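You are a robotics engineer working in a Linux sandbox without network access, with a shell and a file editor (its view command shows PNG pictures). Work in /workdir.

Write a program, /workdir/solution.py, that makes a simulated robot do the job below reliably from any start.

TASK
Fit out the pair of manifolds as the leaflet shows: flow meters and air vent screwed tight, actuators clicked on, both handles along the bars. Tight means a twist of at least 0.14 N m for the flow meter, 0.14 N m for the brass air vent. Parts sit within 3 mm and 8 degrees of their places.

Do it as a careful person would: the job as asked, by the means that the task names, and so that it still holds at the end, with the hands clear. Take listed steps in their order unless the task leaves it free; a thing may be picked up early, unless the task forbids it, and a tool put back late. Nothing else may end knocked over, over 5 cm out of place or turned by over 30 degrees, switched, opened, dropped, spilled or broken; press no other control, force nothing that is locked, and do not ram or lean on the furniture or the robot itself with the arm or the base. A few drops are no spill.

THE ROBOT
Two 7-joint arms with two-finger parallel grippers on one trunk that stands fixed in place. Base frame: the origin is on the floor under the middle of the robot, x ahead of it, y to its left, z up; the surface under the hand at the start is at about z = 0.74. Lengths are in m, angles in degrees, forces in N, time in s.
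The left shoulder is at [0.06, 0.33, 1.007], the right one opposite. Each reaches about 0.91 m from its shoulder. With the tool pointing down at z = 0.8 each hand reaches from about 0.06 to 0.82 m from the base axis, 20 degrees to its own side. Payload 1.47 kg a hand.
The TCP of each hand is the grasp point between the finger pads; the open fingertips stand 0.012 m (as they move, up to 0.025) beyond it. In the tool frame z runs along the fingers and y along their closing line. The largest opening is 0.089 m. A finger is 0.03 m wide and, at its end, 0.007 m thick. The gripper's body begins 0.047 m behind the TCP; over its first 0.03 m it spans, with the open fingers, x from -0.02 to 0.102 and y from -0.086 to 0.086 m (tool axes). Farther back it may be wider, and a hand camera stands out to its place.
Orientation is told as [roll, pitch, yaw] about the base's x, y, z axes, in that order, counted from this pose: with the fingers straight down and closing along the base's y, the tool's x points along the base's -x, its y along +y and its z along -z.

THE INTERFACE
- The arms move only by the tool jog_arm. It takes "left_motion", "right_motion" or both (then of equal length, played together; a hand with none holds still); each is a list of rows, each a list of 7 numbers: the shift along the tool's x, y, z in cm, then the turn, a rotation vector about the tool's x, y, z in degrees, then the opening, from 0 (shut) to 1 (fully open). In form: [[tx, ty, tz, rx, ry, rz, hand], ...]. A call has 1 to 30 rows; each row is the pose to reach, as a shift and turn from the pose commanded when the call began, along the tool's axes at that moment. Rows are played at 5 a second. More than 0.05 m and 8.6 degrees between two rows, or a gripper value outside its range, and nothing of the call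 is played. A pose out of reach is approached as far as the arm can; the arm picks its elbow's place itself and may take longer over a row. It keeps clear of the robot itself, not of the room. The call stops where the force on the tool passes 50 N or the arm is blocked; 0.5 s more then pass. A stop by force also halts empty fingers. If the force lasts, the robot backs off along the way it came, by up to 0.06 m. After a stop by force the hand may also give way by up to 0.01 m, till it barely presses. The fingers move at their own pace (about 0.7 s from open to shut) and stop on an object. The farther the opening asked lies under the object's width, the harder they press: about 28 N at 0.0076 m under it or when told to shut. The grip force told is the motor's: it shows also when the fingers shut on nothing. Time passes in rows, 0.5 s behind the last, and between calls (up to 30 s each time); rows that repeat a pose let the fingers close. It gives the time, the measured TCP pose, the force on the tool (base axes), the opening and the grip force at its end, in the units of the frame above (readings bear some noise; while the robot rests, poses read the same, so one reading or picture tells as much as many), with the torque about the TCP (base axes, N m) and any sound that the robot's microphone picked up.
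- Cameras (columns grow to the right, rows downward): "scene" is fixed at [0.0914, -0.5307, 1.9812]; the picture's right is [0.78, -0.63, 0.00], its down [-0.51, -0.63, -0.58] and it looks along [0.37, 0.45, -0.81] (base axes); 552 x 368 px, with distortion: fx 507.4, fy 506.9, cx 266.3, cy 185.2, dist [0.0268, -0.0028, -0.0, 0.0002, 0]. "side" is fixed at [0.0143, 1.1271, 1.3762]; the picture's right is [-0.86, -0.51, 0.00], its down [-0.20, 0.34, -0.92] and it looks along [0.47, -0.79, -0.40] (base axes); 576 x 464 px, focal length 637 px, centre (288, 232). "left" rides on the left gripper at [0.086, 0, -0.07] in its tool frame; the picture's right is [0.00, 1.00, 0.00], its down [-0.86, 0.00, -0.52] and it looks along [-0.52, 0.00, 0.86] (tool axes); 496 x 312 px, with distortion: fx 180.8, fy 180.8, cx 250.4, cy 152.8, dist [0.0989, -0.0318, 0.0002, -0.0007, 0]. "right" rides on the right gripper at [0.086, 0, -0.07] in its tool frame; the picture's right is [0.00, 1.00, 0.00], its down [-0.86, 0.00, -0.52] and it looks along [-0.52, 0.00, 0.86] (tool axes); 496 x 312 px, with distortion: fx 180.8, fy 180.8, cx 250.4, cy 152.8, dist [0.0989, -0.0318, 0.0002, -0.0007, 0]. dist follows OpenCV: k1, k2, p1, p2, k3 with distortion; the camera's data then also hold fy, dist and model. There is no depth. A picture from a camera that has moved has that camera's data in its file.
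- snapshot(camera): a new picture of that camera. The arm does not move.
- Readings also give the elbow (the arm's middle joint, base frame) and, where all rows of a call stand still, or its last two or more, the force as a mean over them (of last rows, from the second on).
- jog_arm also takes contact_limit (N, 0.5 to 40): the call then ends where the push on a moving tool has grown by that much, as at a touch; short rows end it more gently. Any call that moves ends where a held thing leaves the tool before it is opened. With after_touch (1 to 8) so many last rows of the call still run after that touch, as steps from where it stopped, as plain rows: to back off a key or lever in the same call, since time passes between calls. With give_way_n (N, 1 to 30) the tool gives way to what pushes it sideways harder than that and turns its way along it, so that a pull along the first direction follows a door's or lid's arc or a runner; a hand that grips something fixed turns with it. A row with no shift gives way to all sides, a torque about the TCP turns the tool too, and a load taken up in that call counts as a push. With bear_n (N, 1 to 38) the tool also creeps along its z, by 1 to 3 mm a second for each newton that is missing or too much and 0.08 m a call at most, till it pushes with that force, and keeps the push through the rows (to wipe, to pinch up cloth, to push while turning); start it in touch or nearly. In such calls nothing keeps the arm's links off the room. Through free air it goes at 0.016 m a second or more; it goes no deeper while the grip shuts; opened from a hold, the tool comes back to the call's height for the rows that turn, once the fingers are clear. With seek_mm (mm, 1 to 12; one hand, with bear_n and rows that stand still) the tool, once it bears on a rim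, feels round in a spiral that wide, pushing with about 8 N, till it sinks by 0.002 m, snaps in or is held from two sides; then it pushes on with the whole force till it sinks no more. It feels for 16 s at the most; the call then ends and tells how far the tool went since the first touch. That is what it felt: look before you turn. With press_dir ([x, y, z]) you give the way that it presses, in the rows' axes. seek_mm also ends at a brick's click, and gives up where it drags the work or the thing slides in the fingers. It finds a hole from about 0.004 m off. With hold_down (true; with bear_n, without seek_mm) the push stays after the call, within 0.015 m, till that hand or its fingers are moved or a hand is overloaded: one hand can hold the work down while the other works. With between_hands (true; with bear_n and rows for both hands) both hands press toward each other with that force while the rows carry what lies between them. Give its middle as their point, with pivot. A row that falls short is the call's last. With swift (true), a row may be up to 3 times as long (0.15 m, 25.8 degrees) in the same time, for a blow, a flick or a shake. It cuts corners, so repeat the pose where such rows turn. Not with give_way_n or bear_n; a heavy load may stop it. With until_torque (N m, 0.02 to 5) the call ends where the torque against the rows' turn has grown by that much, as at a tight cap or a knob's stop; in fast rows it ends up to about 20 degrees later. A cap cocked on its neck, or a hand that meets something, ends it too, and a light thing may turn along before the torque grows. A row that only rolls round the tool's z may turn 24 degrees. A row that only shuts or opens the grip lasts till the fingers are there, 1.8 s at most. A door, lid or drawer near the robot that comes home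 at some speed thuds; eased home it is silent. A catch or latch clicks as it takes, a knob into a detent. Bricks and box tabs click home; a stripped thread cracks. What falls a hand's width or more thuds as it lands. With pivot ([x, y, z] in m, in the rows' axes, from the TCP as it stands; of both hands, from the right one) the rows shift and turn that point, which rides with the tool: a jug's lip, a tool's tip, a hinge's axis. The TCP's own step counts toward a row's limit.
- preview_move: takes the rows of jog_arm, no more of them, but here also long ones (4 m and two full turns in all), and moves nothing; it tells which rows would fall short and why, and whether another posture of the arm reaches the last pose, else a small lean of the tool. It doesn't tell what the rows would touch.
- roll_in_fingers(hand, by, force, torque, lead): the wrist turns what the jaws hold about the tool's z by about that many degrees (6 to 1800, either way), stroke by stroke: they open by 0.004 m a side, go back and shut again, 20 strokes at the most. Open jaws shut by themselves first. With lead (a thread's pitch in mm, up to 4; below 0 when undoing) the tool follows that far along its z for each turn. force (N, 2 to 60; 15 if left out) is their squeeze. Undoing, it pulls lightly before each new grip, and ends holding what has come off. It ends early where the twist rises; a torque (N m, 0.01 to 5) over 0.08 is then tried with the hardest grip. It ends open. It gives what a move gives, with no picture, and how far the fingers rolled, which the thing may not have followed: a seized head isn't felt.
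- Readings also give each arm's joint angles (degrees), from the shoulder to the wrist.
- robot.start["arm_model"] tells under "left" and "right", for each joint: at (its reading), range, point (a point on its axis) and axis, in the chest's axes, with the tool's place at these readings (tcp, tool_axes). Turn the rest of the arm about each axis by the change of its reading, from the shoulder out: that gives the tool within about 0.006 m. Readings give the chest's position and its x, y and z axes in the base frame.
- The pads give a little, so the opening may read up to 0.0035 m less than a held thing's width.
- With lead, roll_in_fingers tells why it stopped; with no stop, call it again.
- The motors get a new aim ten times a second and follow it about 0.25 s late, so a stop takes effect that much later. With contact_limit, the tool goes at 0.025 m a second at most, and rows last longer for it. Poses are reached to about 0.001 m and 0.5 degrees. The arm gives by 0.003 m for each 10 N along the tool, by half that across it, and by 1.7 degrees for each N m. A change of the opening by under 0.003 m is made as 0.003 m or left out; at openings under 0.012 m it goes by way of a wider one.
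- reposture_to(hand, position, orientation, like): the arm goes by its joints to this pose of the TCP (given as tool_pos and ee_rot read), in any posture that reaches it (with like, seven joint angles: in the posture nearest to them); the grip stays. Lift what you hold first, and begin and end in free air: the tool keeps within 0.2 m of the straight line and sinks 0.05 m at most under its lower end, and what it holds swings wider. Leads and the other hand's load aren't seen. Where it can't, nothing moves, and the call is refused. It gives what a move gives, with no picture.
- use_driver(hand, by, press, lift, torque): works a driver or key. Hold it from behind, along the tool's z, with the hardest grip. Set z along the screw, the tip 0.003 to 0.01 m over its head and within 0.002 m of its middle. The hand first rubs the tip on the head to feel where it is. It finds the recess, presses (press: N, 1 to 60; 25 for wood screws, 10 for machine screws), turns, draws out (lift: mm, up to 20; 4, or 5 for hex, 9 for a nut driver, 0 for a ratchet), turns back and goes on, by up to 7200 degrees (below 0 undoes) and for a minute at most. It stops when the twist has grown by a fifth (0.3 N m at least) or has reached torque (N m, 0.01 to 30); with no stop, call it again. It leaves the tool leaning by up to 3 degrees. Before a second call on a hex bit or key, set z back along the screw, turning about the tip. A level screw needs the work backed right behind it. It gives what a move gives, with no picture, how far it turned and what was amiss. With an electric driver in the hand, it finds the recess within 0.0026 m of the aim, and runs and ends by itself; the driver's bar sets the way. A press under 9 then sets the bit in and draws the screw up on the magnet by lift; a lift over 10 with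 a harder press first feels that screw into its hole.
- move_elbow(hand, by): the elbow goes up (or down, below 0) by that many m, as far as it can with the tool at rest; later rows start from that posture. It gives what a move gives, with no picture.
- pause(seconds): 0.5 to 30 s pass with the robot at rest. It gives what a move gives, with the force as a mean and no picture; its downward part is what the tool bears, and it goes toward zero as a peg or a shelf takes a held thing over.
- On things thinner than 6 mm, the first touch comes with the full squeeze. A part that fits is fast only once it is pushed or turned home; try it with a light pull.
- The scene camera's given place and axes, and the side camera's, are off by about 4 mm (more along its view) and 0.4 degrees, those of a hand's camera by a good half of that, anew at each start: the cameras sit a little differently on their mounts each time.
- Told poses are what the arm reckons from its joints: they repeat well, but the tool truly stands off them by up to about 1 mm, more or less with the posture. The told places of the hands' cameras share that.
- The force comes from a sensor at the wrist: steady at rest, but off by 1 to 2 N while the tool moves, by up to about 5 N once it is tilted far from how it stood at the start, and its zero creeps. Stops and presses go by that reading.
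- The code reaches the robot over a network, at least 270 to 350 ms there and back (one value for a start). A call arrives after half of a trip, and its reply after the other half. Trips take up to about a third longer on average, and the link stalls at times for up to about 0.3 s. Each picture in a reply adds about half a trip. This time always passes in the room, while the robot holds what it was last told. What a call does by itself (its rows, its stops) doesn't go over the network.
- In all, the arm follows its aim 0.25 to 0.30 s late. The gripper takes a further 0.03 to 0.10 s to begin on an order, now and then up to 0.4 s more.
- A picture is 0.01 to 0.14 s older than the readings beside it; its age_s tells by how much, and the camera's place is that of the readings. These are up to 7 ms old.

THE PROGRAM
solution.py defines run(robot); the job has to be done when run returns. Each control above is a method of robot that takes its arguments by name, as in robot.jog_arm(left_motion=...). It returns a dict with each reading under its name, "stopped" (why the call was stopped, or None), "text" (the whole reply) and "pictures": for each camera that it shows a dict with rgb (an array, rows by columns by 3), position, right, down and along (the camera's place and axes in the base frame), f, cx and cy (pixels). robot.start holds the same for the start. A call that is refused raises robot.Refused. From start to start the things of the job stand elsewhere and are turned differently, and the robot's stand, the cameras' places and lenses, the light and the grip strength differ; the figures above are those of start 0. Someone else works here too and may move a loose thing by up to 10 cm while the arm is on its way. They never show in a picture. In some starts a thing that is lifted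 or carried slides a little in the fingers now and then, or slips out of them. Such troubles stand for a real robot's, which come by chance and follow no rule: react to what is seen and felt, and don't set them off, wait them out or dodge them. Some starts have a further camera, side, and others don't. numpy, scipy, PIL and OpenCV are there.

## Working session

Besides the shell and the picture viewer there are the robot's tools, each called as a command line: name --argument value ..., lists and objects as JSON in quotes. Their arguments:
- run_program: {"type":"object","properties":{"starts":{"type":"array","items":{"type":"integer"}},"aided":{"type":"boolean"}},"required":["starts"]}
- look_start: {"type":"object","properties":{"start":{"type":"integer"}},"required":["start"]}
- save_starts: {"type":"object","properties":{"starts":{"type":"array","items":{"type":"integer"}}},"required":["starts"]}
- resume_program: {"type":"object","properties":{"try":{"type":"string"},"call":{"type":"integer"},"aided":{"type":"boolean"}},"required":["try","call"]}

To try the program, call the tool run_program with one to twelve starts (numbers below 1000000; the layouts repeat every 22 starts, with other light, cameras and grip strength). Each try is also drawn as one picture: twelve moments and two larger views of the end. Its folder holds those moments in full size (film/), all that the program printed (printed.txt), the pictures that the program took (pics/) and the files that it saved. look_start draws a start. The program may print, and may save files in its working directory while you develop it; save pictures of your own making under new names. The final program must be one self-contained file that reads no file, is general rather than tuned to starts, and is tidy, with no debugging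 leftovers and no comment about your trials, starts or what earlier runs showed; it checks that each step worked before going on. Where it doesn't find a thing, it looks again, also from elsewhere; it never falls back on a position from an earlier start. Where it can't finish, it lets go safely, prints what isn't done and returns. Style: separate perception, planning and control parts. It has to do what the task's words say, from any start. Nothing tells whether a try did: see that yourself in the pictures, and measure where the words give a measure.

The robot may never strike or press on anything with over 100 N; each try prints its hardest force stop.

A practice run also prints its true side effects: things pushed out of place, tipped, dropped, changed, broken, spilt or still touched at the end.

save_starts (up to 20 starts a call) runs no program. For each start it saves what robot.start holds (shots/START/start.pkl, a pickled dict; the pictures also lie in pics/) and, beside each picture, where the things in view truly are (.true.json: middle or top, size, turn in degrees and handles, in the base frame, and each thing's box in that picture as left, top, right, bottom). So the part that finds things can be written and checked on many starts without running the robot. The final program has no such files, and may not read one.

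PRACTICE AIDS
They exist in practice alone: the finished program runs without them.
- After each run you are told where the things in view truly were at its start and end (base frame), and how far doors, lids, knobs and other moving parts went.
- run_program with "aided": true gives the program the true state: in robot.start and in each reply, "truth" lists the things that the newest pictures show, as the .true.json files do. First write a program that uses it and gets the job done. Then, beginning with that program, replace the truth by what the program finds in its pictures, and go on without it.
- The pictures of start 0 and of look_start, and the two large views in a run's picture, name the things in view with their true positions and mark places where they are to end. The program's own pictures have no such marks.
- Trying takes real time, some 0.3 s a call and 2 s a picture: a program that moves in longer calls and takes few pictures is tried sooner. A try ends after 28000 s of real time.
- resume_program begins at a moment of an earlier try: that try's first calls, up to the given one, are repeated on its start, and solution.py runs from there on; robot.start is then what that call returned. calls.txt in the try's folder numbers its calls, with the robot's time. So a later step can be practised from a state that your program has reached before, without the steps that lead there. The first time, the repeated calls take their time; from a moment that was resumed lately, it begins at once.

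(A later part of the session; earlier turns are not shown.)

View /workdir/v/a.png

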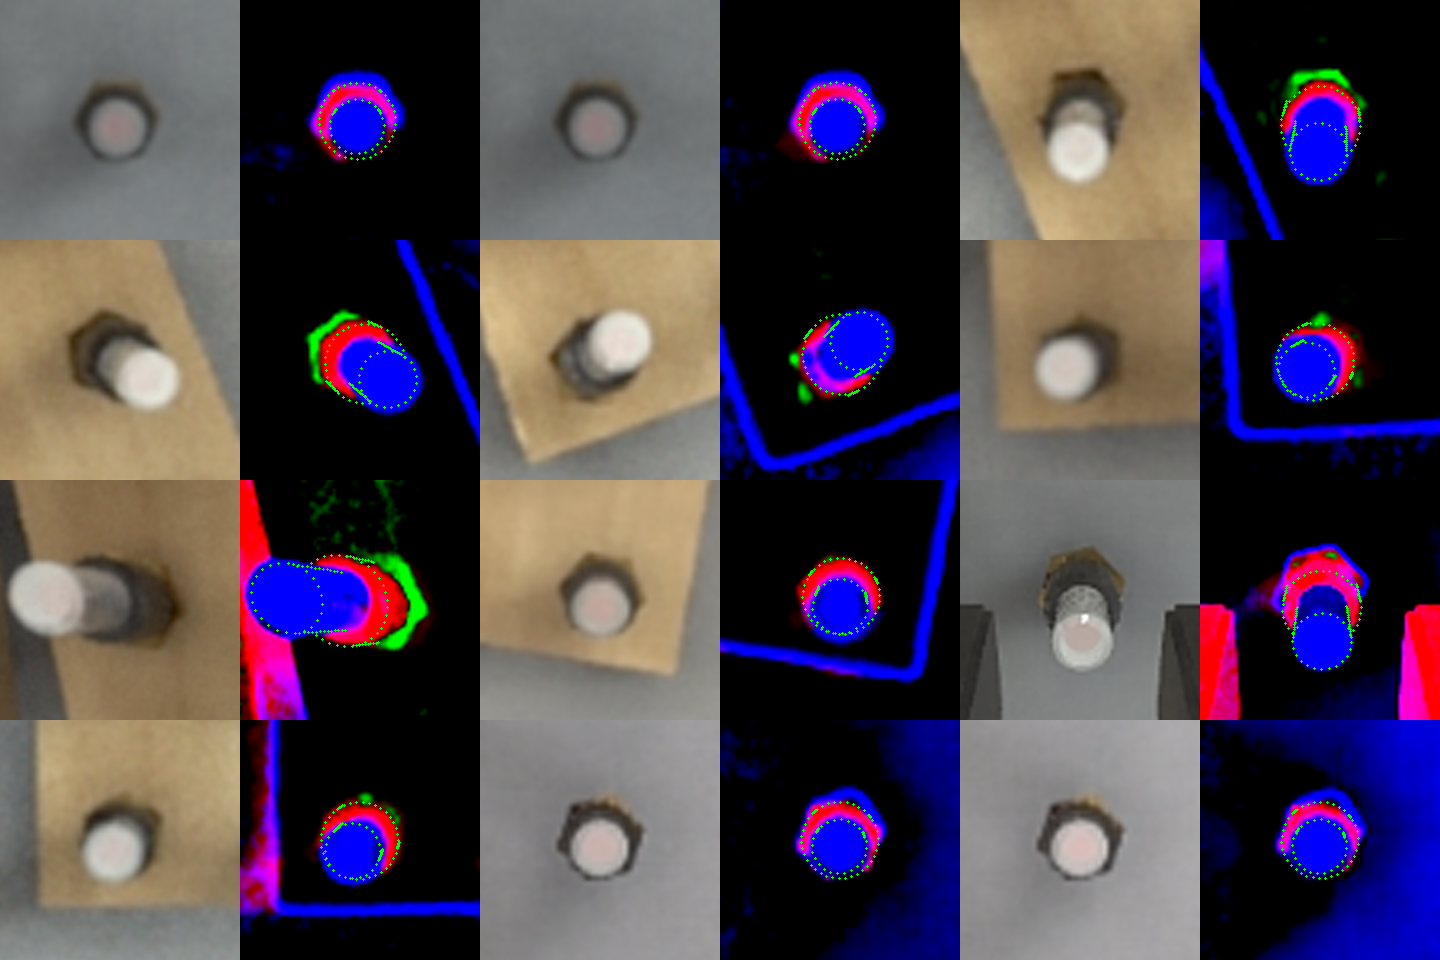

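```bash
cd /workdir && wc -l dev/src/*.py && cat dev/src/00_head.py dev/src/10_solids.py dev/src/15_models.py dev/src/17_slots.py
```

```text
   95 dev/src/00_head.py
  158 dev/src/10_solids.py
  182 dev/src/15_models.py
   48 dev/src/17_slots.py
  179 dev/src/20_view.py
   81 dev/src/25_manifold.py
  128 dev/src/30_sketch.py
  147 dev/src/35_scene.py
   22 dev/src/38_closeups.py
  164 dev/src/40_reach.py
  331 dev/src/45_plan.py
  236 dev/src/50_arm.py
  285 dev/src/60_job.py
 2056 total
"""Fit out a pair of heating manifolds as their leaflet shows.

The file has five parts: shapes (what the things look like), perception,
planning, control and the job itself. Lengths are in metres and angles in
degrees unless a name says otherwise.
"""
from dataclasses import dataclass, field, replace
from functools import cached_property, lru_cache, partial
from itertools import product

import cv2
import numpy as np
from scipy.ndimage import map_coordinates
from scipy.optimize import least_squares
from scipy.spatial.transform import Rotation

MM = 0.001
TABLE_Z = 0.74
UP = np.array([0.0, 0.0, 1.0])
TOOL_DOWN = np.diag([-1.0, 1.0, -1.0])


def turn_about(vector):
    """Rotation matrix of a rotation vector."""
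    return cv2.Rodrigues(np.radians(np.asarray(vector, float)))[0]


def turn(axis, degrees):
    """Rotation matrix about the coordinate axis x, y or z."""
    return turn_about([degrees * (axis == name) for name in "xyz"])


def turn_vector(matrix):
    return Rotation.from_matrix(matrix).as_rotvec(degrees=True)


def squared(columns):
    """The rotation matrix nearest to three roughly perpendicular unit vectors."""
    u, _, vt = np.linalg.svd(np.array(columns, float).T)
    return u @ vt


def wrap(degrees, period=360.0):
    """The equivalent angle that lies nearest to zero."""
    return (degrees + period / 2) % period - period / 2


def bearing(vector):
    """Direction of a vector seen from above."""
    return float(np.degrees(np.arctan2(vector[1], vector[0])))


@dataclass(frozen=True)
class Pose:
    """A rigid placement: an origin and a matrix whose columns are the axes."""
    at: np.ndarray
    axes: np.ndarray = field(default_factory=lambda: np.eye(3))

    @staticmethod
    def upright(x, y, z, yaw=0.0):
        return Pose(np.array([x, y, z], float), turn("z", yaw))

    def apply(self, points):
        return np.asarray(points) @ self.axes.T + self.at

    def local(self, points):
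        return (np.asarray(points) - self.at) @ self.axes

    def __matmul__(self, other):
        return Pose(self.apply(other.at), self.axes @ other.axes)

    def inverse(self):
        return Pose(-self.at @ self.axes, self.axes.T)

    def moved(self, shift):
        return Pose(self.at + np.asarray(shift), self.axes)

    def spun(self, rotation, about):
        """This pose after a rotation about a point, both in the outer frame."""
        return Pose(about + rotation @ (self.at - about), rotation @ self.axes)

    def raised(self, height):
        return self.moved(UP * height)

    @property
    def yaw(self):
        return bearing(self.axes[:, 0])

    @property
    def tilt(self):
        return float(np.degrees(np.arccos(np.clip(self.axes[2, 2], -1, 1))))


ORIGIN = Pose(np.zeros(3))


# ======================================================================
# Shapes
# ======================================================================

CORNERS = np.array(list(product((-1.0, 1.0), repeat=3)))


def slab_span(origin, direction, half):
    """Ray parameters between which a coordinate lies within half of zero."""
    direction = np.where(np.abs(direction) < 1e-12, 1e-12, direction)
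    a, b = (-half - origin) / direction, (half - origin) / direction
    return np.minimum(a, b), np.maximum(a, b)


def circle_span(origin, directions, radius):
    """Ray parameters between which rays are within radius of the z axis."""
    a = (directions[:, :2] ** 2).sum(1) + 1e-18
    b = directions[:, :2] @ origin[:2]
    disc = b * b - a * (origin[:2] @ origin[:2] - radius ** 2)
    root = np.sqrt(np.maximum(disc, 0))
    return (np.where(disc > 0, (-b - root) / a, np.inf),
            np.where(disc > 0, (-b + root) / a, -np.inf))


def circle(radius, z, step):
    angle = np.linspace(0, 2 * np.pi, max(8, int(2 * np.pi * radius / step)), endpoint=False)
    return np.c_[radius * np.cos(angle), radius * np.sin(angle), np.full_like(angle, z)]


class Tube:
    """A cylinder along z, possibly bored. Sizes are given in millimetres.

    edges names the outlines that are crisp enough to measure by: t for the
    top rim, b for the bottom rim, s for the sides and i for the bore's rim.
    """

    def __init__(self, radius, z0, z1, colour, edges="", bore=0.0, at=(0, 0)):
        self.half = np.array([radius, radius, (z1 - z0) / 2]) * MM
        self.pose = Pose(np.array([at[0], at[1], (z0 + z1) / 2]) * MM)
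        self.bore, self.colour, self.edges = bore * MM, colour, edges

    def first_hit(self, origin, directions, grow=0.0):
        origin = origin - self.pose.at
        near, far = slab_span(origin[2], directions[:, 2], self.half[2] + grow)
        enter, leave = circle_span(origin, directions, self.half[0] + grow)
        near, far = np.maximum(near, enter), np.minimum(far, leave)
        if self.bore:
            enter, leave = circle_span(origin, directions, self.bore - grow)
            near = np.where((enter <= near) & (near < leave), leave, near)
        return np.where((near < far) & (far > 0), near, np.inf)

    def distance(self, points):
        points = points - self.pose.at
        out = np.hypot(points[..., 0], points[..., 1]) - self.half[0]
        up = np.abs(points[..., 2]) - self.half[2]
        return np.hypot(np.maximum(out, 0), np.maximum(up, 0)) + np.minimum(np.maximum(out, up), 0)

    def outline(self, eye, step):
        """Points on the measurable outlines and the outlines' directions there."""
        radius, _, top = self.half
        points, tangents = [np.zeros((0, 3))], [np.zeros((0, 3))]
        for key, size, z in (("t", radius, top), ("b", radius, -top), ("i", self.bore, top)):
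            if key in self.edges:
                points.append(circle(size, z, step))
                tangents.append(np.cross(UP, points[-1]) / size)
        eye = eye - self.pose.at
        away = np.hypot(eye[0], eye[1])
        if "s" in self.edges and away > radius * 1.2:
            z = np.arange(step / 2 - top, top, step)
            for side in (-1, 1):
                angle = np.arctan2(eye[1], eye[0]) + side * np.arccos(radius / away)
                points.append(np.c_[np.tile(radius * np.array([np.cos(angle), np.sin(angle)]), (len(z), 1)), z])
                tangents.append(np.tile(UP, (len(z), 1)))
        return np.vstack(points) + self.pose.at, np.vstack(tangents)

    def surface(self, step):
        """Points that cover the wall."""
        radius, _, top = self.half
        levels = np.linspace(-top, top, int(np.ceil(2 * top / step)) + 1)
        return np.vstack([circle(radius, z, step) for z in levels]) + self.pose.at


class Box:
    """A box between limits given in millimetres, pitched or rolled about its middle.

    edges is t to measure by the top face's outline and a for all edges.
    """

    def __init__(self, xs, ys, zs, colour, edges="", pitch=0.0, roll=0.0):
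        limits = np.sort(np.array([xs, ys, zs], float), axis=1) * MM
        self.half = (limits[:, 1] - limits[:, 0]) / 2
        self.pose = Pose(limits.mean(1), turn_about([roll, pitch, 0]))
        self.colour, self.edges = colour, edges

    def first_hit(self, origin, directions, grow=0.0):
        near, far = slab_span(self.pose.local(origin), directions @ self.pose.axes, self.half + grow)
        near, far = near.max(1), far.min(1)
        return np.where((near < far) & (far > 0), near, np.inf)

    def distance(self, points):
        out = np.abs(self.pose.local(points)) - self.half
        return np.linalg.norm(np.maximum(out, 0), axis=-1) + np.minimum(out.max(-1), 0)

    def outline(self, eye, step):
        """Points on the measurable edges and the edges' directions there."""
        points, tangents = [np.zeros((0, 3))], [np.zeros((0, 3))]
        for axis, signs in product(range(3), product((-1.0, 1.0), repeat=2)):
            middle = np.insert(signs, axis, 0) * self.half
            if self.edges == "a" or middle[2] > 0:
                count = max(1, int(2 * self.half[axis] / step))
                run = ((np.arange(count) + 0.5) / count * 2 - 1) * self.half[axis]
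                points.append(middle + np.outer(run, np.eye(3)[axis]))
                tangents.append(np.tile(np.eye(3)[axis], (count, 1)))
        return self.pose.apply(np.vstack(points)), np.vstack(tangents) @ self.pose.axes.T

    def surface(self, step):
        """Points that cover the faces."""
        runs = [np.linspace(-h, h, int(np.ceil(2 * h / step)) + 1) for h in self.half]
        grid = np.stack(np.meshgrid(*runs, indexing="ij"), -1).reshape(-1, 3)
        return self.pose.apply(grid[(np.abs(grid) >= self.half - 1e-9).any(1)])


@dataclass(frozen=True)
class Body:
    """Solids at a pose."""
    solids: list
    pose: Pose

    def hits(self, eye, directions, grow=0.0):
        """For each solid and ray, the ray parameter of the first hit."""
        eye, directions = self.pose.local(eye), directions @ self.pose.axes
        return np.array([solid.first_hit(eye, directions, grow) for solid in self.solids])

    def hides(self, eye, points, grow):
        return (self.hits(eye, points - eye, grow) < 1).any(0)

    def distance(self, points):
        points = self.pose.local(points)
        return np.min([solid.distance(points) for solid in self.solids], axis=0)

    def outline(self, eye, step):
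        """Unhidden outline points and their directions, in the body's frame."""
        parts = [solid.outline(self.pose.local(eye), step) for solid in self.solids if solid.edges]
        points, tangents = (np.vstack(column) for column in zip(*parts))
        seen = ~self.hides(eye, self.pose.apply(points), -0.3 * MM)
        return points[seen], tangents[seen]

    def corners(self):
        """The corners of boxes round the solids."""
        return self.pose.apply(np.vstack([solid.pose.apply(CORNERS * solid.half) for solid in self.solids]))

    def surface(self, step):
        return self.pose.apply(np.vstack([solid.surface(step) for solid in self.solids]))

    def pieces(self):
        return [Body([solid], self.pose) for solid in self.solids]



OPEN = 0.0887


def tip_reach(opening):
    """How far the fingertips stand beyond the TCP; they swing on a parallel linkage."""
    return float(np.sqrt(0.055 ** 2 - (opening / 2 - 0.0089) ** 2)) - 0.03004


def finger_solids(opening):
    """The fingers and their links in the tool frame."""
    gap, tip, solids = opening / 2 / MM, tip_reach(opening) / MM, []
    knuckle = np.array([gap + 12, tip - 47])
    elbow = np.array([np.interp(gap, (0, 24, 44), (45, 66, 79)), np.interp(gap, (0, 24, 44), (-43, -52, -66))])
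    (y, z), length = (knuckle + elbow) / 2, np.linalg.norm(elbow - knuckle) / 2
    for side in (-1, 1):
        solids += [Box((-15.5, 15.5), (side * gap, side * (gap + 7)), (tip - 40, tip), "dark"),
                   Box((-7.5, 7.5), (side * gap, side * (gap + 13.5)), (tip - 40, tip - 8), "dark"),
                   Box((-13, 13), (side * (gap + 3), side * (gap + 18)), (tip - 54, tip - 39), "dark"),
                   Box((-13, 13), (side * (gap / 2 + 6), side * (22 + 0.8 * gap)), (-50, tip - 54), "dark"),
                   Box((-6.5, 6.5), (side * (y - length), side * (y + length + 4)), (z - 7, z + 7), "dark",
                       roll=side * bearing(elbow - knuckle)),
                   Box((-6.5, 6.5), (side * 45, side * (elbow[0] + 6)), (elbow[1] - 22, elbow[1] + 2), "dark")]
    return solids


CAMERA = Pose(np.array([85.5, 0.0, -70.4]) * MM, turn("y", -31.13) @ turn("z", 90))
PALM = Box((-22, 28), (-50, 50), (-60, -47), "pale")
WRIST = [*(Box((-13.5 + 0.16 * z, 24 - 0.1 * z), (-50.5, 50.5), (z, z + 18), "pale") for z in range(-150, -77, 18)),
         Tube(38, -180, -150, "pale"),
         Tube(50, -300, -180, "pale"),
         Box((-56, -25), (-16, 16), (-118, -82), "dark"),
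         Box((30, 90), (-6, 6), (-111, -99), "dark", pitch=-30),
         Box((79.5, 103.5), (-12, 12), (-92.5, -68.5), "dark", pitch=-31)]
FOREARM = [Tube(38, -40, 86, "pale"), Box((0, 150), (-36, 36), (-36, 62), "pale")]

FLOW_X, RETURN_X = 50, -50
CIRCUIT_YS = (90, 30, -30, -90)
POCKET_Y, VENT_Y, STEM_Y = -150, -210, 160
BAR_TOPS = {FLOW_X: 92.5, RETURN_X: 67.5}
PORT_TOP, SEAT_TOP, POCKET_HEIGHT, STEM_HEIGHT, BOARD_TOP = 107.0, 90.3, 14.0, 25.3, 12.5


def manifold_solids():
    """The two bars on their board. The origin lies on the table amid the circuits; y runs along the bars."""
    solids = [Box((-94, 94), (-237, 207), (0, BOARD_TOP), "wood")]
    solids += [Tube(4, BOARD_TOP, 14.8, "pale", "t", at=(x, y)) for x in (-82.2, 82.2) for y in (195.5, -225)]
    for y in (*CIRCUIT_YS, VENT_Y):
        solids += [Tube(13.8, BAR_TOPS[FLOW_X], PORT_TOP, "brass", "tsb", 9.5, (FLOW_X, y)),
                   Tube(9.6, BAR_TOPS[FLOW_X], PORT_TOP - 1.4, None, "i", 8.67, (FLOW_X, y))]
    for y in CIRCUIT_YS:
        solids += [Tube(11.9, 80, SEAT_TOP, "brass", "ts", at=(RETURN_X, y)),
                   Tube(1.86, SEAT_TOP, 95.4, "pale", "t", at=(RETURN_X, y)),
                   Tube(15.8, 74, 78.2, "pale", "t", at=(RETURN_X, y)),
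                   Tube(17, 67, 74, "brass", at=(RETURN_X, y))]
    for x, end, colour in ((FLOW_X, -228, "red"), (RETURN_X, -168, "blue")):
        top = BAR_TOPS[x]
        solids += [Box((x - 16, x + 16), (end, 188), (top - 33, top - 0.5), "pale"),
                   Box((x - 13, x + 13), (end - 8, end), (top - 30, top - 3), "brass"),
                   Box((x - 19, x + 19), (104, 117), (top - 36, top + 3), colour),
                   Box((x - 20, x + 20), (178, 194), (top - 35, top + 2), "pale"),
                   *(Box((x - 20, x + 20), (y - 8, y + 8), (BOARD_TOP, top - 33), None) for y in (125, -120)),
                   Tube(11, top - 2, top + 15, "pale", at=(x, STEM_Y)),
                   Box((x - 4.5, x + 4.5), (STEM_Y - 4.5, STEM_Y + 4.5), (top + 15.3, top + STEM_HEIGHT), "brass", "a"),
                   Tube(9.92, top, top + POCKET_HEIGHT, "brass", "tsib", 4.5, (x, POCKET_Y))]
    return solids


MANIFOLD = manifold_solids()
LEAFLET_STAND = [Box((146, 390), (-254, 223), (72, 90), "wood", "t"),
                 Box((156, 380), (-224, -186), (0, 72), "wood"),
                 Box((156, 380), (155, 193), (0, 72), "wood"),
                 Box((235.7, 241.7), (-226, 196), (73, 379), None, pitch=28)]
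RACK_TOP, RACK_HOLE = 22.0, 11.5
NEEDLE = 67.5
RACK = [Box((-125, 125), (-65, 65), (0, RACK_TOP), "wood", "t")]


@dataclass(frozen=True, eq=False)
class Kind:
    """A sort of part. Its frame has the origin at its foot and z along its axis.

    colour is the colour that it is found by. While it stands, the jaws take it
    between the heights of band and read width. tilts are the angles at which
    its axis comes to rest, each with the range from which it settles there.
    Once it has fallen, the jaws take it at the height hold, and across its
    wings if it has a span. It looks the same again after a turn by period
    about its axis; 0 stands for a round part.
    """
    name: str
    count: int
    solids: list
    colour: str
    width: float
    band: tuple
    tilts: tuple
    hold: float
    span: float = 0.0
    period: float = 0.0
    racked: bool = False

    @cached_property
    def points(self):
        return Body(self.solids, ORIGIN).surface(6 * MM)

    @cached_property
    def mark(self):
        """The middle of its largest piece in its colour."""
        return max((s for s in self.solids if s.colour == self.colour), key=lambda s: s.half.prod()).pose.at

    @cached_property
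    def rests(self):
        return [Rest(self, *tilt) for tilt in self.tilts]


@dataclass(frozen=True, eq=False)
class Rest:
    """One way in which a part rests on a level top.

    Its ground frame is upright, on that top, right under where the jaws take the part.
    """
    kind: Kind
    tilt: float
    settles: tuple

    @cached_property
    def pose(self):
        """The part's pose in the ground frame."""
        axes = turn("y", self.tilt) @ turn("z", 90 * bool(self.tilt and self.kind.span))
        return Pose(-np.array([axes[0, 2] * self.kind.hold, 0, (self.kind.points @ axes[2]).min()]), axes)

    @property
    def width(self):
        return self.kind.span if self.tilt and self.kind.span else self.kind.width

    @property
    def band(self):
        height = self.pose.apply(UP * self.kind.hold)[2]
        return (max(0.0, height - 14 * MM), height) if self.tilt else self.kind.band

    @property
    def round(self):
        """Whether the jaws can take the part from every side."""
        return self.tilt in (0, 180) and not self.kind.span

    def ground(self, pose):
        """The ground frame of a part at a pose."""
        pointer = 0 if self.tilt in (0, 180) else 2
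        axes = turn("z", bearing(pose.axes[:, pointer]) - bearing(self.pose.axes[:, pointer]))
        return Pose(pose.apply(UP * self.kind.hold) - axes @ self.pose.apply(UP * self.kind.hold), axes)


def thermometer(colour):
    solids = [Tube(3.5, 0, 14, "pale"), Tube(21, 14, 27, colour, "sb"), Tube(17.3, 26, 27.6, "pale", "t")]
    return Kind(f"{colour} thermometer", 1, solids, colour, 42 * MM, (15 * MM, 27 * MM),
                ((0, (0, 3)), (39, (10, 60)), (90, (80, 102)), (180, (170, 180))), 21 * MM, period=360.0, racked=True)


def handle(colour):
    wings = [Box((side * 8, side * 28), (-3.2, 3.2), (6.5, 21), colour, "a", pitch=-side * 25) for side in (-1, 1)]
    return Kind(f"{colour} handle", 1, [Box((-10, 10), (-10, 10), (0, 16), colour, "a"), *wings], colour, 20 * MM,
                (0, 16 * MM), ((0, (0, 22)), (90, (75, 120)), (180, (178, 180))), 12 * MM, span=58 * MM, period=180.0)


FLOW_METER = Kind("flow meter", 4,
                  [Tube(7.5, 0, 12, "brass"), Tube(14.2, 12, 19.5, "brass"), Tube(12.3, 19.5, 39, "dark", "ts"),
                   Tube(7.85, 39, 66.5, "pale", "ts"), Tube(6, 66.5, 69, None)],
                  "dark", 24.5 * MM, (20.5 * MM, 40 * MM), ((0, (0, 3)), (93, (86, 100))), 40 * MM, racked=True)
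VENT = Kind("air vent", 1,
            [Tube(7.5, 0, 12, "brass", "s"), Tube(12, 12, 21, "brass"), Tube(15.7, 21, 56.6, "brass", "tsb"),
             Tube(10, 56.6, 60, "brass"), Tube(4.9, 60, 67, "dark", "ts")],
            "brass", 31.6 * MM, (24 * MM, 56 * MM), ((0, (0, 3)), (90, (83, 97))), 42 * MM, racked=True)
RING = Kind("lock ring", 4, [Tube(16.6, 0, 14.5, "red", "tsbi", 12.6)],
            "red", 32.8 * MM, (0, 15 * MM), ((0, (0, 40)), (90, (85, 95))), 15 * MM)
ACTUATOR = Kind("actuator", 4,
                [Tube(18, 0, 17.2, None), Tube(21, 17.2, 47.8, "pale", "sb"), Tube(19, 47.8, 51, "pale"),
                 Tube(11, 48, 52.2, "blue", "t")],
                "blue", 41.5 * MM, (19 * MM, 47 * MM), ((0, (0, 18)), (90, (82, 108)), (180, (175, 180))), 36 * MM)
BLUE_THERMOMETER, RED_THERMOMETER = thermometer("blue"), thermometer("red")
BLUE_HANDLE, RED_HANDLE = handle("blue"), handle("red")
KINDS = (FLOW_METER, VENT, RING, ACTUATOR, BLUE_THERMOMETER, RED_THERMOMETER, BLUE_HANDLE, RED_HANDLE)


@dataclass(eq=False)
class Slot:
    """The place of one part on the manifold.

    place is the part's final pose in the manifold's frame. The heights count
    from there: at top its foot clears all that it has to pass over, and at
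    rest it stops until it is fastened. push is the force in newtons with
    which it may feel its way in.
    """
    name: str
    kind: Kind
    place: Pose
    top: float
    rest: float = 0.0
    push: float = 8.0
    fastening: str = None
    base: "Slot" = None
    part: "Part" = None
    done: bool = False


def leaflet():
    """The slots in the order of the leaflet's steps."""
    def slot(name, kind, x, y, final, top, rest, yaw=0, **more):
        heights = ((height - final) * MM for height in (top, rest))
        return Slot(name, kind, Pose.upright(x * MM, y * MM, final * MM, yaw), *heights, **more)

    def port(name, kind, y):
        return slot(name, kind, FLOW_X, y, 94.7, PORT_TOP, 101.0, fastening="thread")

    def sunk(kind, x, y, height, depth, yaw, **more):
        mouth = BAR_TOPS[x] + height
        return slot(kind.name, kind, x, y, mouth - depth, mouth, mouth - depth, yaw, **more)

    circuits = list(enumerate(CIRCUIT_YS, 1))
    meters = {n: port(f"flow meter {n}", FLOW_METER, y) for n, y in circuits}
    return [*meters.values(),
            port("air vent", VENT, VENT_Y),
            *(slot(f"lock ring {n}", RING, FLOW_X, y, 115.0, 163.7, 115.0, base=meters[n])
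              for n, y in circuits[::-1]),
            *(slot(f"actuator {n}", ACTUATOR, RETURN_X, y, 83.0, 95.4, 84.5, fastening="click")
              for n, y in circuits[::-1]),
            sunk(BLUE_THERMOMETER, RETURN_X, POCKET_Y, POCKET_HEIGHT, 12.5, 0, push=4.0),
            sunk(RED_THERMOMETER, FLOW_X, POCKET_Y, POCKET_HEIGHT, 12.5, 0, push=4.0),
            sunk(BLUE_HANDLE, RETURN_X, STEM_Y, STEM_HEIGHT, 9.8, 90),
            sunk(RED_HANDLE, FLOW_X, STEM_Y, STEM_HEIGHT, 9.8, 90)]
```

```bash
cd /workdir && cat dev/src/20_view.py dev/src/25_manifold.py dev/src/30_sketch.py
```

```text
# ======================================================================
# Perception
# ======================================================================

WORK_AREA = np.array([[0.30, -0.62], [1.00, 0.72]])
SIGHT = 0.42
HAND_MARGIN = 2 * MM


@dataclass
class Calibration:
    """What has been learnt about one hand's camera.

    mount corrects its told place: a shift along its own axes, then a rotation
    vector in degrees. table is the colour in which it shows the table.
    """
    mount: np.ndarray = field(default_factory=lambda: np.zeros(6))
    table: np.ndarray = None


def ramp(values, low, high):
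    return np.clip((values - low) / (high - low), 0, 1)


def colour_maps(image, table):
    """For each colour, how well each pixel fits it, from 0 to 1."""
    tones = np.log(cv2.GaussianBlur(image, (0, 0), 0.6) / table.astype(np.float32) + 0.06)
    red, blue, light = tones[..., 0] - tones[..., 1], tones[..., 2] - tones[..., 1], tones.mean(-1)
    warm = red - blue
    grey = ramp(warm, 0.45, 0.3) * ramp(warm, -0.25, -0.12)
    return {"red": ramp(red, 0.3, 0.6) * ramp(red + blue, -0.05, 0.15),
            "blue": ramp(warm, -0.06, -0.26) * ramp(blue, 0.03, 0.13),
            "brass": ramp(blue, -0.44, -0.6) * ramp(red + blue, 0.0, -0.2),
            "wood": ramp(blue, -0.15, -0.25) * ramp(blue, -0.6, -0.46) * ramp(red, 0.42, 0.32),
            "pale": grey * np.maximum(ramp(warm, 0.02, 0.08) * ramp(light, -1.0, -0.6), ramp(light, 0.15, 0.4)),
            "dark": ramp(light, -0.3, -0.7) * ramp(warm, 0.72, 0.52) * ramp(warm, -0.15, 0.0),
            "table": ramp(np.abs(warm), 0.16, 0.07) * ramp(light, 0.5, 0.3)}


@lru_cache(maxsize=4)
def pixel_rays(shape, focal, centre, lens):
    """The ray of every pixel in the camera's axes, scaled to a depth of 1."""
    matrix = np.array([[focal[0], 0, centre[0]], [0, focal[1], centre[1]], [0, 0, 1]])
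    pixels = np.indices(shape)[::-1].transpose(1, 2, 0).reshape(-1, 1, 2).astype(float)
    flat = cv2.undistortPointsIter(pixels, matrix, np.array(lens), None, None, (3, 20, 1e-6))
    return np.dstack([flat.reshape(*shape, 2), np.ones(shape)]).astype(np.float32)


class View:
    """One picture of a hand's camera, with the pose of that hand."""

    def __init__(self, picture, opening, calibration):
        self.image = picture["rgb"].astype(np.float32)
        self.told = Pose(np.array(picture["position"], float), squared([picture[k] for k in ("right", "down", "along")]))
        self.focal = np.array([picture["f"], picture.get("fy", picture["f"])])
        self.centre = np.array([picture["cx"], picture["cy"]])
        self.lens = np.array(picture.get("dist", np.zeros(5)), float)
        self.tool, self.calibration = self.told @ CAMERA.inverse(), calibration
        self.hand = Body([*finger_solids(opening), PALM], self.tool)

    @cached_property
    def colours(self):
        return colour_maps(self.image, self.calibration.table)

    def camera(self, mount=None):
        mount = self.calibration.mount if mount is None else mount
        return self.told @ Pose(mount[:3], turn_about(mount[3:]))

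    @property
    def eye(self):
        return self.camera().at

    def project(self, points, mount=None):
        local = self.camera(mount).local(points)
        depth = np.maximum(local[..., 2], 1e-4)
        x, y = local[..., 0] / depth, local[..., 1] / depth
        k1, k2, p1, p2, k3 = self.lens
        r2 = np.minimum(x * x + y * y, 2.8)
        gain = 1 + r2 * (k1 + r2 * (k2 + r2 * k3))
        warped = np.stack([x * gain + 2 * p1 * x * y + p2 * (r2 + 2 * x * x),
                           y * gain + p1 * (r2 + 2 * y * y) + 2 * p2 * x * y], -1)
        return warped * self.focal + self.centre

    def rays(self):
        local = pixel_rays(self.image.shape[:2], tuple(self.focal), tuple(self.centre), tuple(self.lens))
        return local @ self.camera().axes.T.astype(np.float32)

    def inside(self, pixels, margin=2):
        rows, columns = self.image.shape[:2]
        return ((pixels >= margin) & (pixels <= np.array([columns, rows]) - 1 - margin)).all(-1)

    def sees(self, points, others=()):
        """Which points lie in the picture, hidden by neither the hand nor the other bodies."""
        seen = self.inside(self.project(points))
        for body in (self.hand, *others):
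            seen &= ~body.hides(self.eye, points, 1 * MM)
        return seen

    def pixel_size(self, point):
        return float(np.linalg.norm(point - self.eye) / self.focal[0])


def sample(image, pixels, method=cv2.INTER_CUBIC):
    """Interpolated values of an image at an array of pixels."""
    flat = pixels.reshape(-1, 2).astype(np.float32)
    padded = np.vstack([flat, np.zeros((256 - len(flat) % 256, 2), np.float32)]).reshape(-1, 256, 2)
    values = cv2.remap(image, padded[..., 0], padded[..., 1], method, borderMode=cv2.BORDER_REPLICATE)
    return values.reshape(-1, *image.shape[2:])[:len(flat)].reshape(*pixels.shape[:-1], *image.shape[2:])


@dataclass
class Edges:
    """Outline points of a body and where a picture shows an edge across each."""
    view: View
    points: np.ndarray
    normals: np.ndarray
    found: np.ndarray
    weights: np.ndarray

    def misses(self, pose, mount=None):
        """Distances in pixels between the outline at this pose and the edges."""
        return ((self.view.project(pose.apply(self.points), mount) - self.found) * self.normals).sum(1)


CONTRAST = np.array([[0.33, 0.5, 0.17], [0.9, -0.9, 0.0], [0.45, 0.45, -0.9]], np.float32).T


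def find_edges(view, body, reach, others=()):
    """Look for the strongest edge within reach pixels of each visible outline point."""
    step = max(1.2 * MM, 2.5 * view.pixel_size(body.pose.at))
    points, tangents = body.outline(view.eye, step)
    seen = view.sees(body.pose.apply(points), others)
    points, tangents = points[seen], tangents[seen]
    pixels = view.project(body.pose.apply(points))
    along = view.project(body.pose.apply(points + 1e-4 * tangents)) - pixels
    along /= np.linalg.norm(along, axis=1, keepdims=True) + 1e-12
    normals = along[:, ::-1] * [1, -1]
    if not len(points):
        return Edges(view, points, normals, pixels, np.zeros(0))
    offsets = np.arange(-reach - 0.75, reach + 0.76, 0.25)
    line = pixels[:, None] + offsets[:, None] * normals[:, None]
    profile = np.mean([sample(view.image, line + shift * along[:, None]) for shift in (-0.8, 0, 0.8)], 0) @ CONTRAST
    slope = np.linalg.norm(profile[:, 4:] - profile[:, :-4], axis=2)
    offsets = offsets[2:-2]
    peaks = np.where((slope[:, 1:-1] >= slope[:, :-2]) & (slope[:, 1:-1] >= slope[:, 2:]), slope[:, 1:-1], 0)
    best = (peaks * np.exp(-0.5 * (offsets[1:-1] / reach) ** 2)).argmax(1)
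    row = np.arange(len(best))
    before, top, after = (slope[row, best + k] for k in range(3))
    offset = offsets[best + 1] + 0.125 * np.clip((after - before) / (2 * top - before - after + 1e-6), -1, 1)
    weights = np.clip((peaks[row, best] - 3) / 12, 0, 1)
    return Edges(view, points, normals, pixels + offset[:, None] * normals, weights)


def soften(misses, scale=0.5):
    """Residuals whose squares grow only slowly for outliers."""
    return np.sign(misses) * np.sqrt(np.log1p((misses / scale) ** 2))


def refine(views, body, frame, slack, others=(), reaches=(3, 2, 1.5)):
    """Move a body until its outlines lie on the views' edges.

    slack is the doubt in its pose: millimetres along and degrees about the
    axes of frame. Returns the pose and the share of the outline points that fit.
    """
    def posed(values):
        change = values * slack
        return body.pose.spun(turn_about(frame.axes @ change[3:]), frame.at).moved(frame.axes @ change[:3] * MM)

    values = np.zeros(6)
    for reach in reaches:
        found = [find_edges(view, Body(body.solids, posed(values)), reach, others) for view in views]
        values = least_squares(
            lambda v: np.concatenate([0.7 * e.weights * soften(e.misses(posed(v)), reach / 3) for e in found] + [v]),
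            values, max_nfev=8).x
    pose = posed(values)
    fits = np.concatenate([(np.abs(e.misses(pose)) < 0.8) & (e.weights > 0.2) for e in found])
    return pose, fits.sum() / max(len(fits), 10)



MOUNT_UNITS = np.array([MM, MM, MM, 1, 1, 1])


def table_colour(views):
    """The commonest colour of the work area, which is the table's."""
    points = np.stack(np.meshgrid(*np.linspace(*WORK_AREA, 90).T, [TABLE_Z]), -1).reshape(-1, 3)
    colours = np.vstack([sample(view.image, view.project(points[view.sees(points)])) for view in views])
    tones = np.log(np.maximum(colours, 1))
    centre = np.median(tones, axis=0)
    for _ in range(5):
        off = tones - centre
        near = (np.abs(off.mean(1)) < 0.3) & (np.ptp(off, axis=1) < 0.2)
        centre = np.median(tones[near], axis=0) if near.any() else centre
    return np.exp(centre)


def manifold_marks():
    """Groups of points on the manifold: their colour, height, places and weight."""
    def around(x, ys, radius):
        return np.vstack([[x, y] + circle(radius, 0, radius)[:, :2] for y in ys])

    gaps = (60, 0, -60, -120)
    return [("brass", PORT_TOP, around(FLOW_X, (*CIRCUIT_YS, VENT_Y), 11), 1.0),
            ("brass", SEAT_TOP, around(RETURN_X, CIRCUIT_YS, 7), 1.0),
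            ("pale", BAR_TOPS[FLOW_X], around(FLOW_X, gaps, 6), 0.5),
            ("pale", BAR_TOPS[RETURN_X], around(RETURN_X, gaps, 6), 0.5),
            ("red", BAR_TOPS[FLOW_X] + 3, around(FLOW_X, [111], 4), 0.5),
            ("blue", BAR_TOPS[RETURN_X] + 3, around(RETURN_X, [111], 4), 0.5)]


def spot_manifold(view):
    """The pose at which the manifold's colours fit a view best, and how well, from 0 to 1."""
    step, margin = 3 * MM, 85
    xs, ys = (np.arange(low - margin * step, high + margin * step, step) for low, high in ((0.45, 0.85), (-0.3, 0.3)))
    grid = np.stack(np.meshgrid(xs, ys, indexing="ij"), -1)
    marks, maps = manifold_marks(), []
    for colour, height, _, _ in marks:
        pixels = view.project(np.dstack([grid, np.full(grid.shape[:2], TABLE_Z + height * MM)]))
        maps.append(cv2.blur(sample(view.colours[colour], pixels) * view.inside(pixels), (3, 3)))
    best = (-1.0, None)
    for yaw in np.arange(-30, 30.1, 1.5):
        score = 0
        for (_, _, places, weight), evidence in zip(marks, maps):
            for i, j in np.round(places * MM @ turn("z", yaw)[:2, :2].T / step).astype(int):
                score = score + weight / len(places) * evidence[margin + i:i - margin, margin + j:j - margin]
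        i, j = np.unravel_index(score.argmax(), score.shape)
        if score[i, j] > best[0]:
            best = (score[i, j], Pose.upright(xs[margin + i], ys[margin + j], TABLE_Z, yaw))
    return best[1], best[0] / sum(mark[3] for mark in marks)


def shifted(pose, change):
    """A pose after a shift in millimetres and a turn about the vertical."""
    return Pose(pose.at + change[:3] * MM, turn("z", change[3]) @ pose.axes)


def calibrate(views, pose):
    """Fit the manifold's pose and the cameras' mounts together to its outlines in several views.

    Returns the pose and the share of the outline points that found their edge.
    """
    calibrations = list({id(view.calibration): view.calibration for view in views}.values())
    slot = {id(calibration): 3 + 6 * k for k, calibration in enumerate(calibrations)}
    spread = np.tile([3, 3, 3, 0.3, 0.3, 0.3], len(calibrations))
    start, values = pose, np.r_[0, 0, 0, np.concatenate([c.mount / MOUNT_UNITS for c in calibrations])]

    def misses(values, edges):
        at = slot[id(edges.view.calibration)]
        return edges.misses(shifted(start, np.insert(values[:3], 2, 0)), values[at:at + 6] * MOUNT_UNITS)

    for reach in (7, 6, 5, 4, 3, 2.5, 2, 1.5):
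        found = [find_edges(view, Body(MANIFOLD, pose), reach) for view in views]
        values = least_squares(
            lambda v: np.concatenate([0.2 * e.weights * soften(misses(v, e), reach / 3) for e in found] + [v[3:] / spread]),
            values, max_nfev=6).x
        pose = shifted(start, np.insert(values[:3], 2, 0))
        for calibration in calibrations:
            calibration.mount = values[slot[id(calibration)]:][:6] * MOUNT_UNITS
    return pose, float(np.concatenate([(np.abs(misses(values, e)) < 0.8) * (e.weights > 0.2) for e in found]).mean())


@dataclass
class Match:
    """How a body at a pose bears out in a picture.

    gain is the area, in square millimetres, that it explains better than the
    known things do, and novelty that area's share of the whole. Of its pieces
    in its own colour, shown is the share that nothing hides and agreement the
    share that has the colour. spill is how much of that colour lies round it.
    """
    pose: Pose
    gain: float = 0.0
    novelty: float = 0.0
    shown: float = 0.0
    agreement: float = 0.0
    spill: float = 0.0


def widen(image, pixels):
    return cv2.dilate(image.astype(np.float32), np.ones((2 * pixels + 1, 2 * pixels + 1)))


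class Sketch:
    """What a view ought to show: for each pixel, the nearest known surface and how well its colour fits."""

    def __init__(self, view, bodies):
        self.view, self.eye, self.rays = view, view.eye, view.rays()
        self.depth = (TABLE_Z - self.eye[2]) / np.minimum(self.rays[..., 2], -1e-3)
        ground = self.eye[:2] + self.rays[..., :2] * self.depth[..., None]
        in_area = ((ground > WORK_AREA[0]) & (ground < WORK_AREA[1])).all(-1)
        self.fit = np.where(in_area, view.colours["table"], 1).astype(np.float32)
        for body in bodies:
            self.add(body)
        self.add(view.hand, HAND_MARGIN, coloured=False)

    def cast(self, body, grow=0.0):
        """The window round a body, and in it the depth and the number of the solid seen."""
        corners, size = body.corners(), np.array(self.depth.shape[::-1])
        ahead = self.view.camera().local(corners)[:, 2] > 0.005
        low, high = np.zeros(2, int), size * ahead.any()
        if ahead.all():
            pixels = self.view.project(corners)
            margin = 4 + 0.05 * np.ptp(pixels, axis=0).max()
            low, high = (np.clip(limit, 0, size).astype(int) for limit in (pixels.min(0) - margin, pixels.max(0) + margin))
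        window = np.s_[low[1]:high[1], low[0]:high[0]]
        rays = self.rays[window]
        hits = body.hits(self.eye, rays.reshape(-1, 3), grow).reshape(len(body.solids), *rays.shape[:2])
        return window, hits.min(0), hits.argmin(0)

    def add(self, body, grow=0.0, coloured=True):
        for piece in body.pieces():
            window, depth, _ = self.cast(piece, grow)
            nearer, colour = depth < self.depth[window], piece.solids[0].colour
            self.depth[window][nearer] = depth[nearer]
            self.fit[window][nearer] = self.view.colours[colour][window][nearer] if colour and coloured else 1

    def on_level(self, pixel, z):
        """Where a pixel's ray meets the level z."""
        ray = sample(self.rays, np.array([pixel]))[0]
        return self.eye + ray * (z - self.eye[2]) / min(ray[2], -1e-3)

    def judge(self, kind, pose):
        middle, colours = pose.apply(kind.mark), self.view.colours
        window, depth, number = self.cast(Body(kind.solids, pose))
        covered, shown = np.isfinite(depth), depth < self.depth[window]
        if not shown.any():
            return Match(pose)
        evidence, counted, own = np.zeros(depth.shape), np.zeros_like(shown), np.zeros_like(shown)
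        for k, solid in enumerate(kind.solids):
            if solid.colour:
                mask = covered & (number == k)
                evidence[mask] = colours[solid.colour][window][mask]
                counted |= mask & shown
                own |= mask & (solid.colour == kind.colour)
        profit = (1.3 * evidence - self.fit[window] - 0.3)[counted]
        halo = widen(covered, 4) > widen(covered, 1)
        framed = self.view.inside(self.view.project(pose.apply(kind.points))).mean()
        return Match(pose, gain=profit.sum() * (self.view.pixel_size(middle) / MM) ** 2,
                     novelty=profit.sum() / max(counted.sum(), 1),
                     shown=framed * (own & shown).sum() / max(own.sum(), 1),
                     agreement=widen(colours[kind.colour][window], 1)[own & shown].sum() / max((own & shown).sum(), 1),
                     spill=(colours[kind.colour] * (self.fit < 1))[window][halo].sum() / max(halo.sum(), 1))

    def slide(self, kind, pose, reach):
        """The pose, within reach of this one and on its level, at which a part explains most."""
        middle = pose.apply(kind.mark)
        (rows, columns), depth, number = self.cast(Body(kind.solids, pose))
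        if not np.isfinite(depth).any():
            return pose
        pad = int(np.ceil(reach / self.view.pixel_size(middle)))
        window = np.s_[max(rows.start - pad, 0):rows.stop + pad, max(columns.start - pad, 0):columns.stop + pad]
        free = self.depth[window] > np.median(depth[np.isfinite(depth)]) - 15 * MM
        gains = 0
        for k, solid in enumerate(kind.solids):
            if solid.colour:
                profit = (1.3 * self.view.colours[solid.colour][window] - self.fit[window] - 0.3) * free
                template = np.isfinite(depth) & (number == k)
                gains = gains + cv2.matchTemplate(profit.astype(np.float32), template.astype(np.float32), cv2.TM_CCORR)
        row, column = np.unravel_index(gains.argmax(), gains.shape)
        shift = np.array([window[1].start + column - columns.start, window[0].start + row - rows.start])
        return pose.moved(self.on_level(self.view.project(middle) + shift, middle[2]) - middle)

    def blobs(self, colour):
        """The middles of the patches of a colour that nothing known explains, the largest first."""
        mask = ((self.view.colours[colour] > 0.5) & (self.fit < 0.5)).astype(np.uint8)
        mask = cv2.morphologyEx(mask, cv2.MORPH_OPEN, np.ones((2, 2), np.uint8))
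        _, _, stats, middles = cv2.connectedComponentsWithStats(mask)
        depths = sample(self.depth.astype(np.float32), middles[1:], cv2.INTER_NEAREST)
        areas = stats[1:, cv2.CC_STAT_AREA] * (depths / self.view.focal[0] / MM) ** 2
        return [middles[1 + k] for k in np.argsort(-areas)[:10] if areas[k] > 60 and stats[1 + k, cv2.CC_STAT_AREA] > 10]


def spot_rack(view, bodies):
    """The pose of the wooden rack, if the view shows the whole of it."""
    sketch, level = Sketch(view, bodies), TABLE_Z + RACK_TOP * MM
    low = sketch.eye[2] + sketch.rays[..., 2] * sketch.depth < TABLE_Z + MM
    mask = (low & (view.colours["wood"] > 0.5) & (sketch.fit < 0.5)).astype(np.uint8)
    count, labels, stats, _ = cv2.connectedComponentsWithStats(cv2.morphologyEx(mask, cv2.MORPH_OPEN, np.ones((5, 5))))
    for label in 1 + np.argsort(-stats[1:, cv2.CC_STAT_AREA])[:3]:
        rays = sketch.rays[labels == label]
        places = sketch.eye[:2] + rays[:, :2] * (level - sketch.eye[2]) / rays[:, 2:]
        (x, y), size, yaw = cv2.minAreaRect((places / MM).astype(np.float32))
        if np.abs(np.sort(size)[::-1] - 2 * RACK[0].half[:2] / MM).max() < 25:
            pose = Pose.upright(x * MM, y * MM, TABLE_Z, yaw + 90 * (size[1] > size[0]))
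            return refine([view], Body(RACK, pose), pose, (8, 8, 0.1, 0.01, 0.01, 4), bodies, (5, 4, 3, 2))[0]
    return None
```

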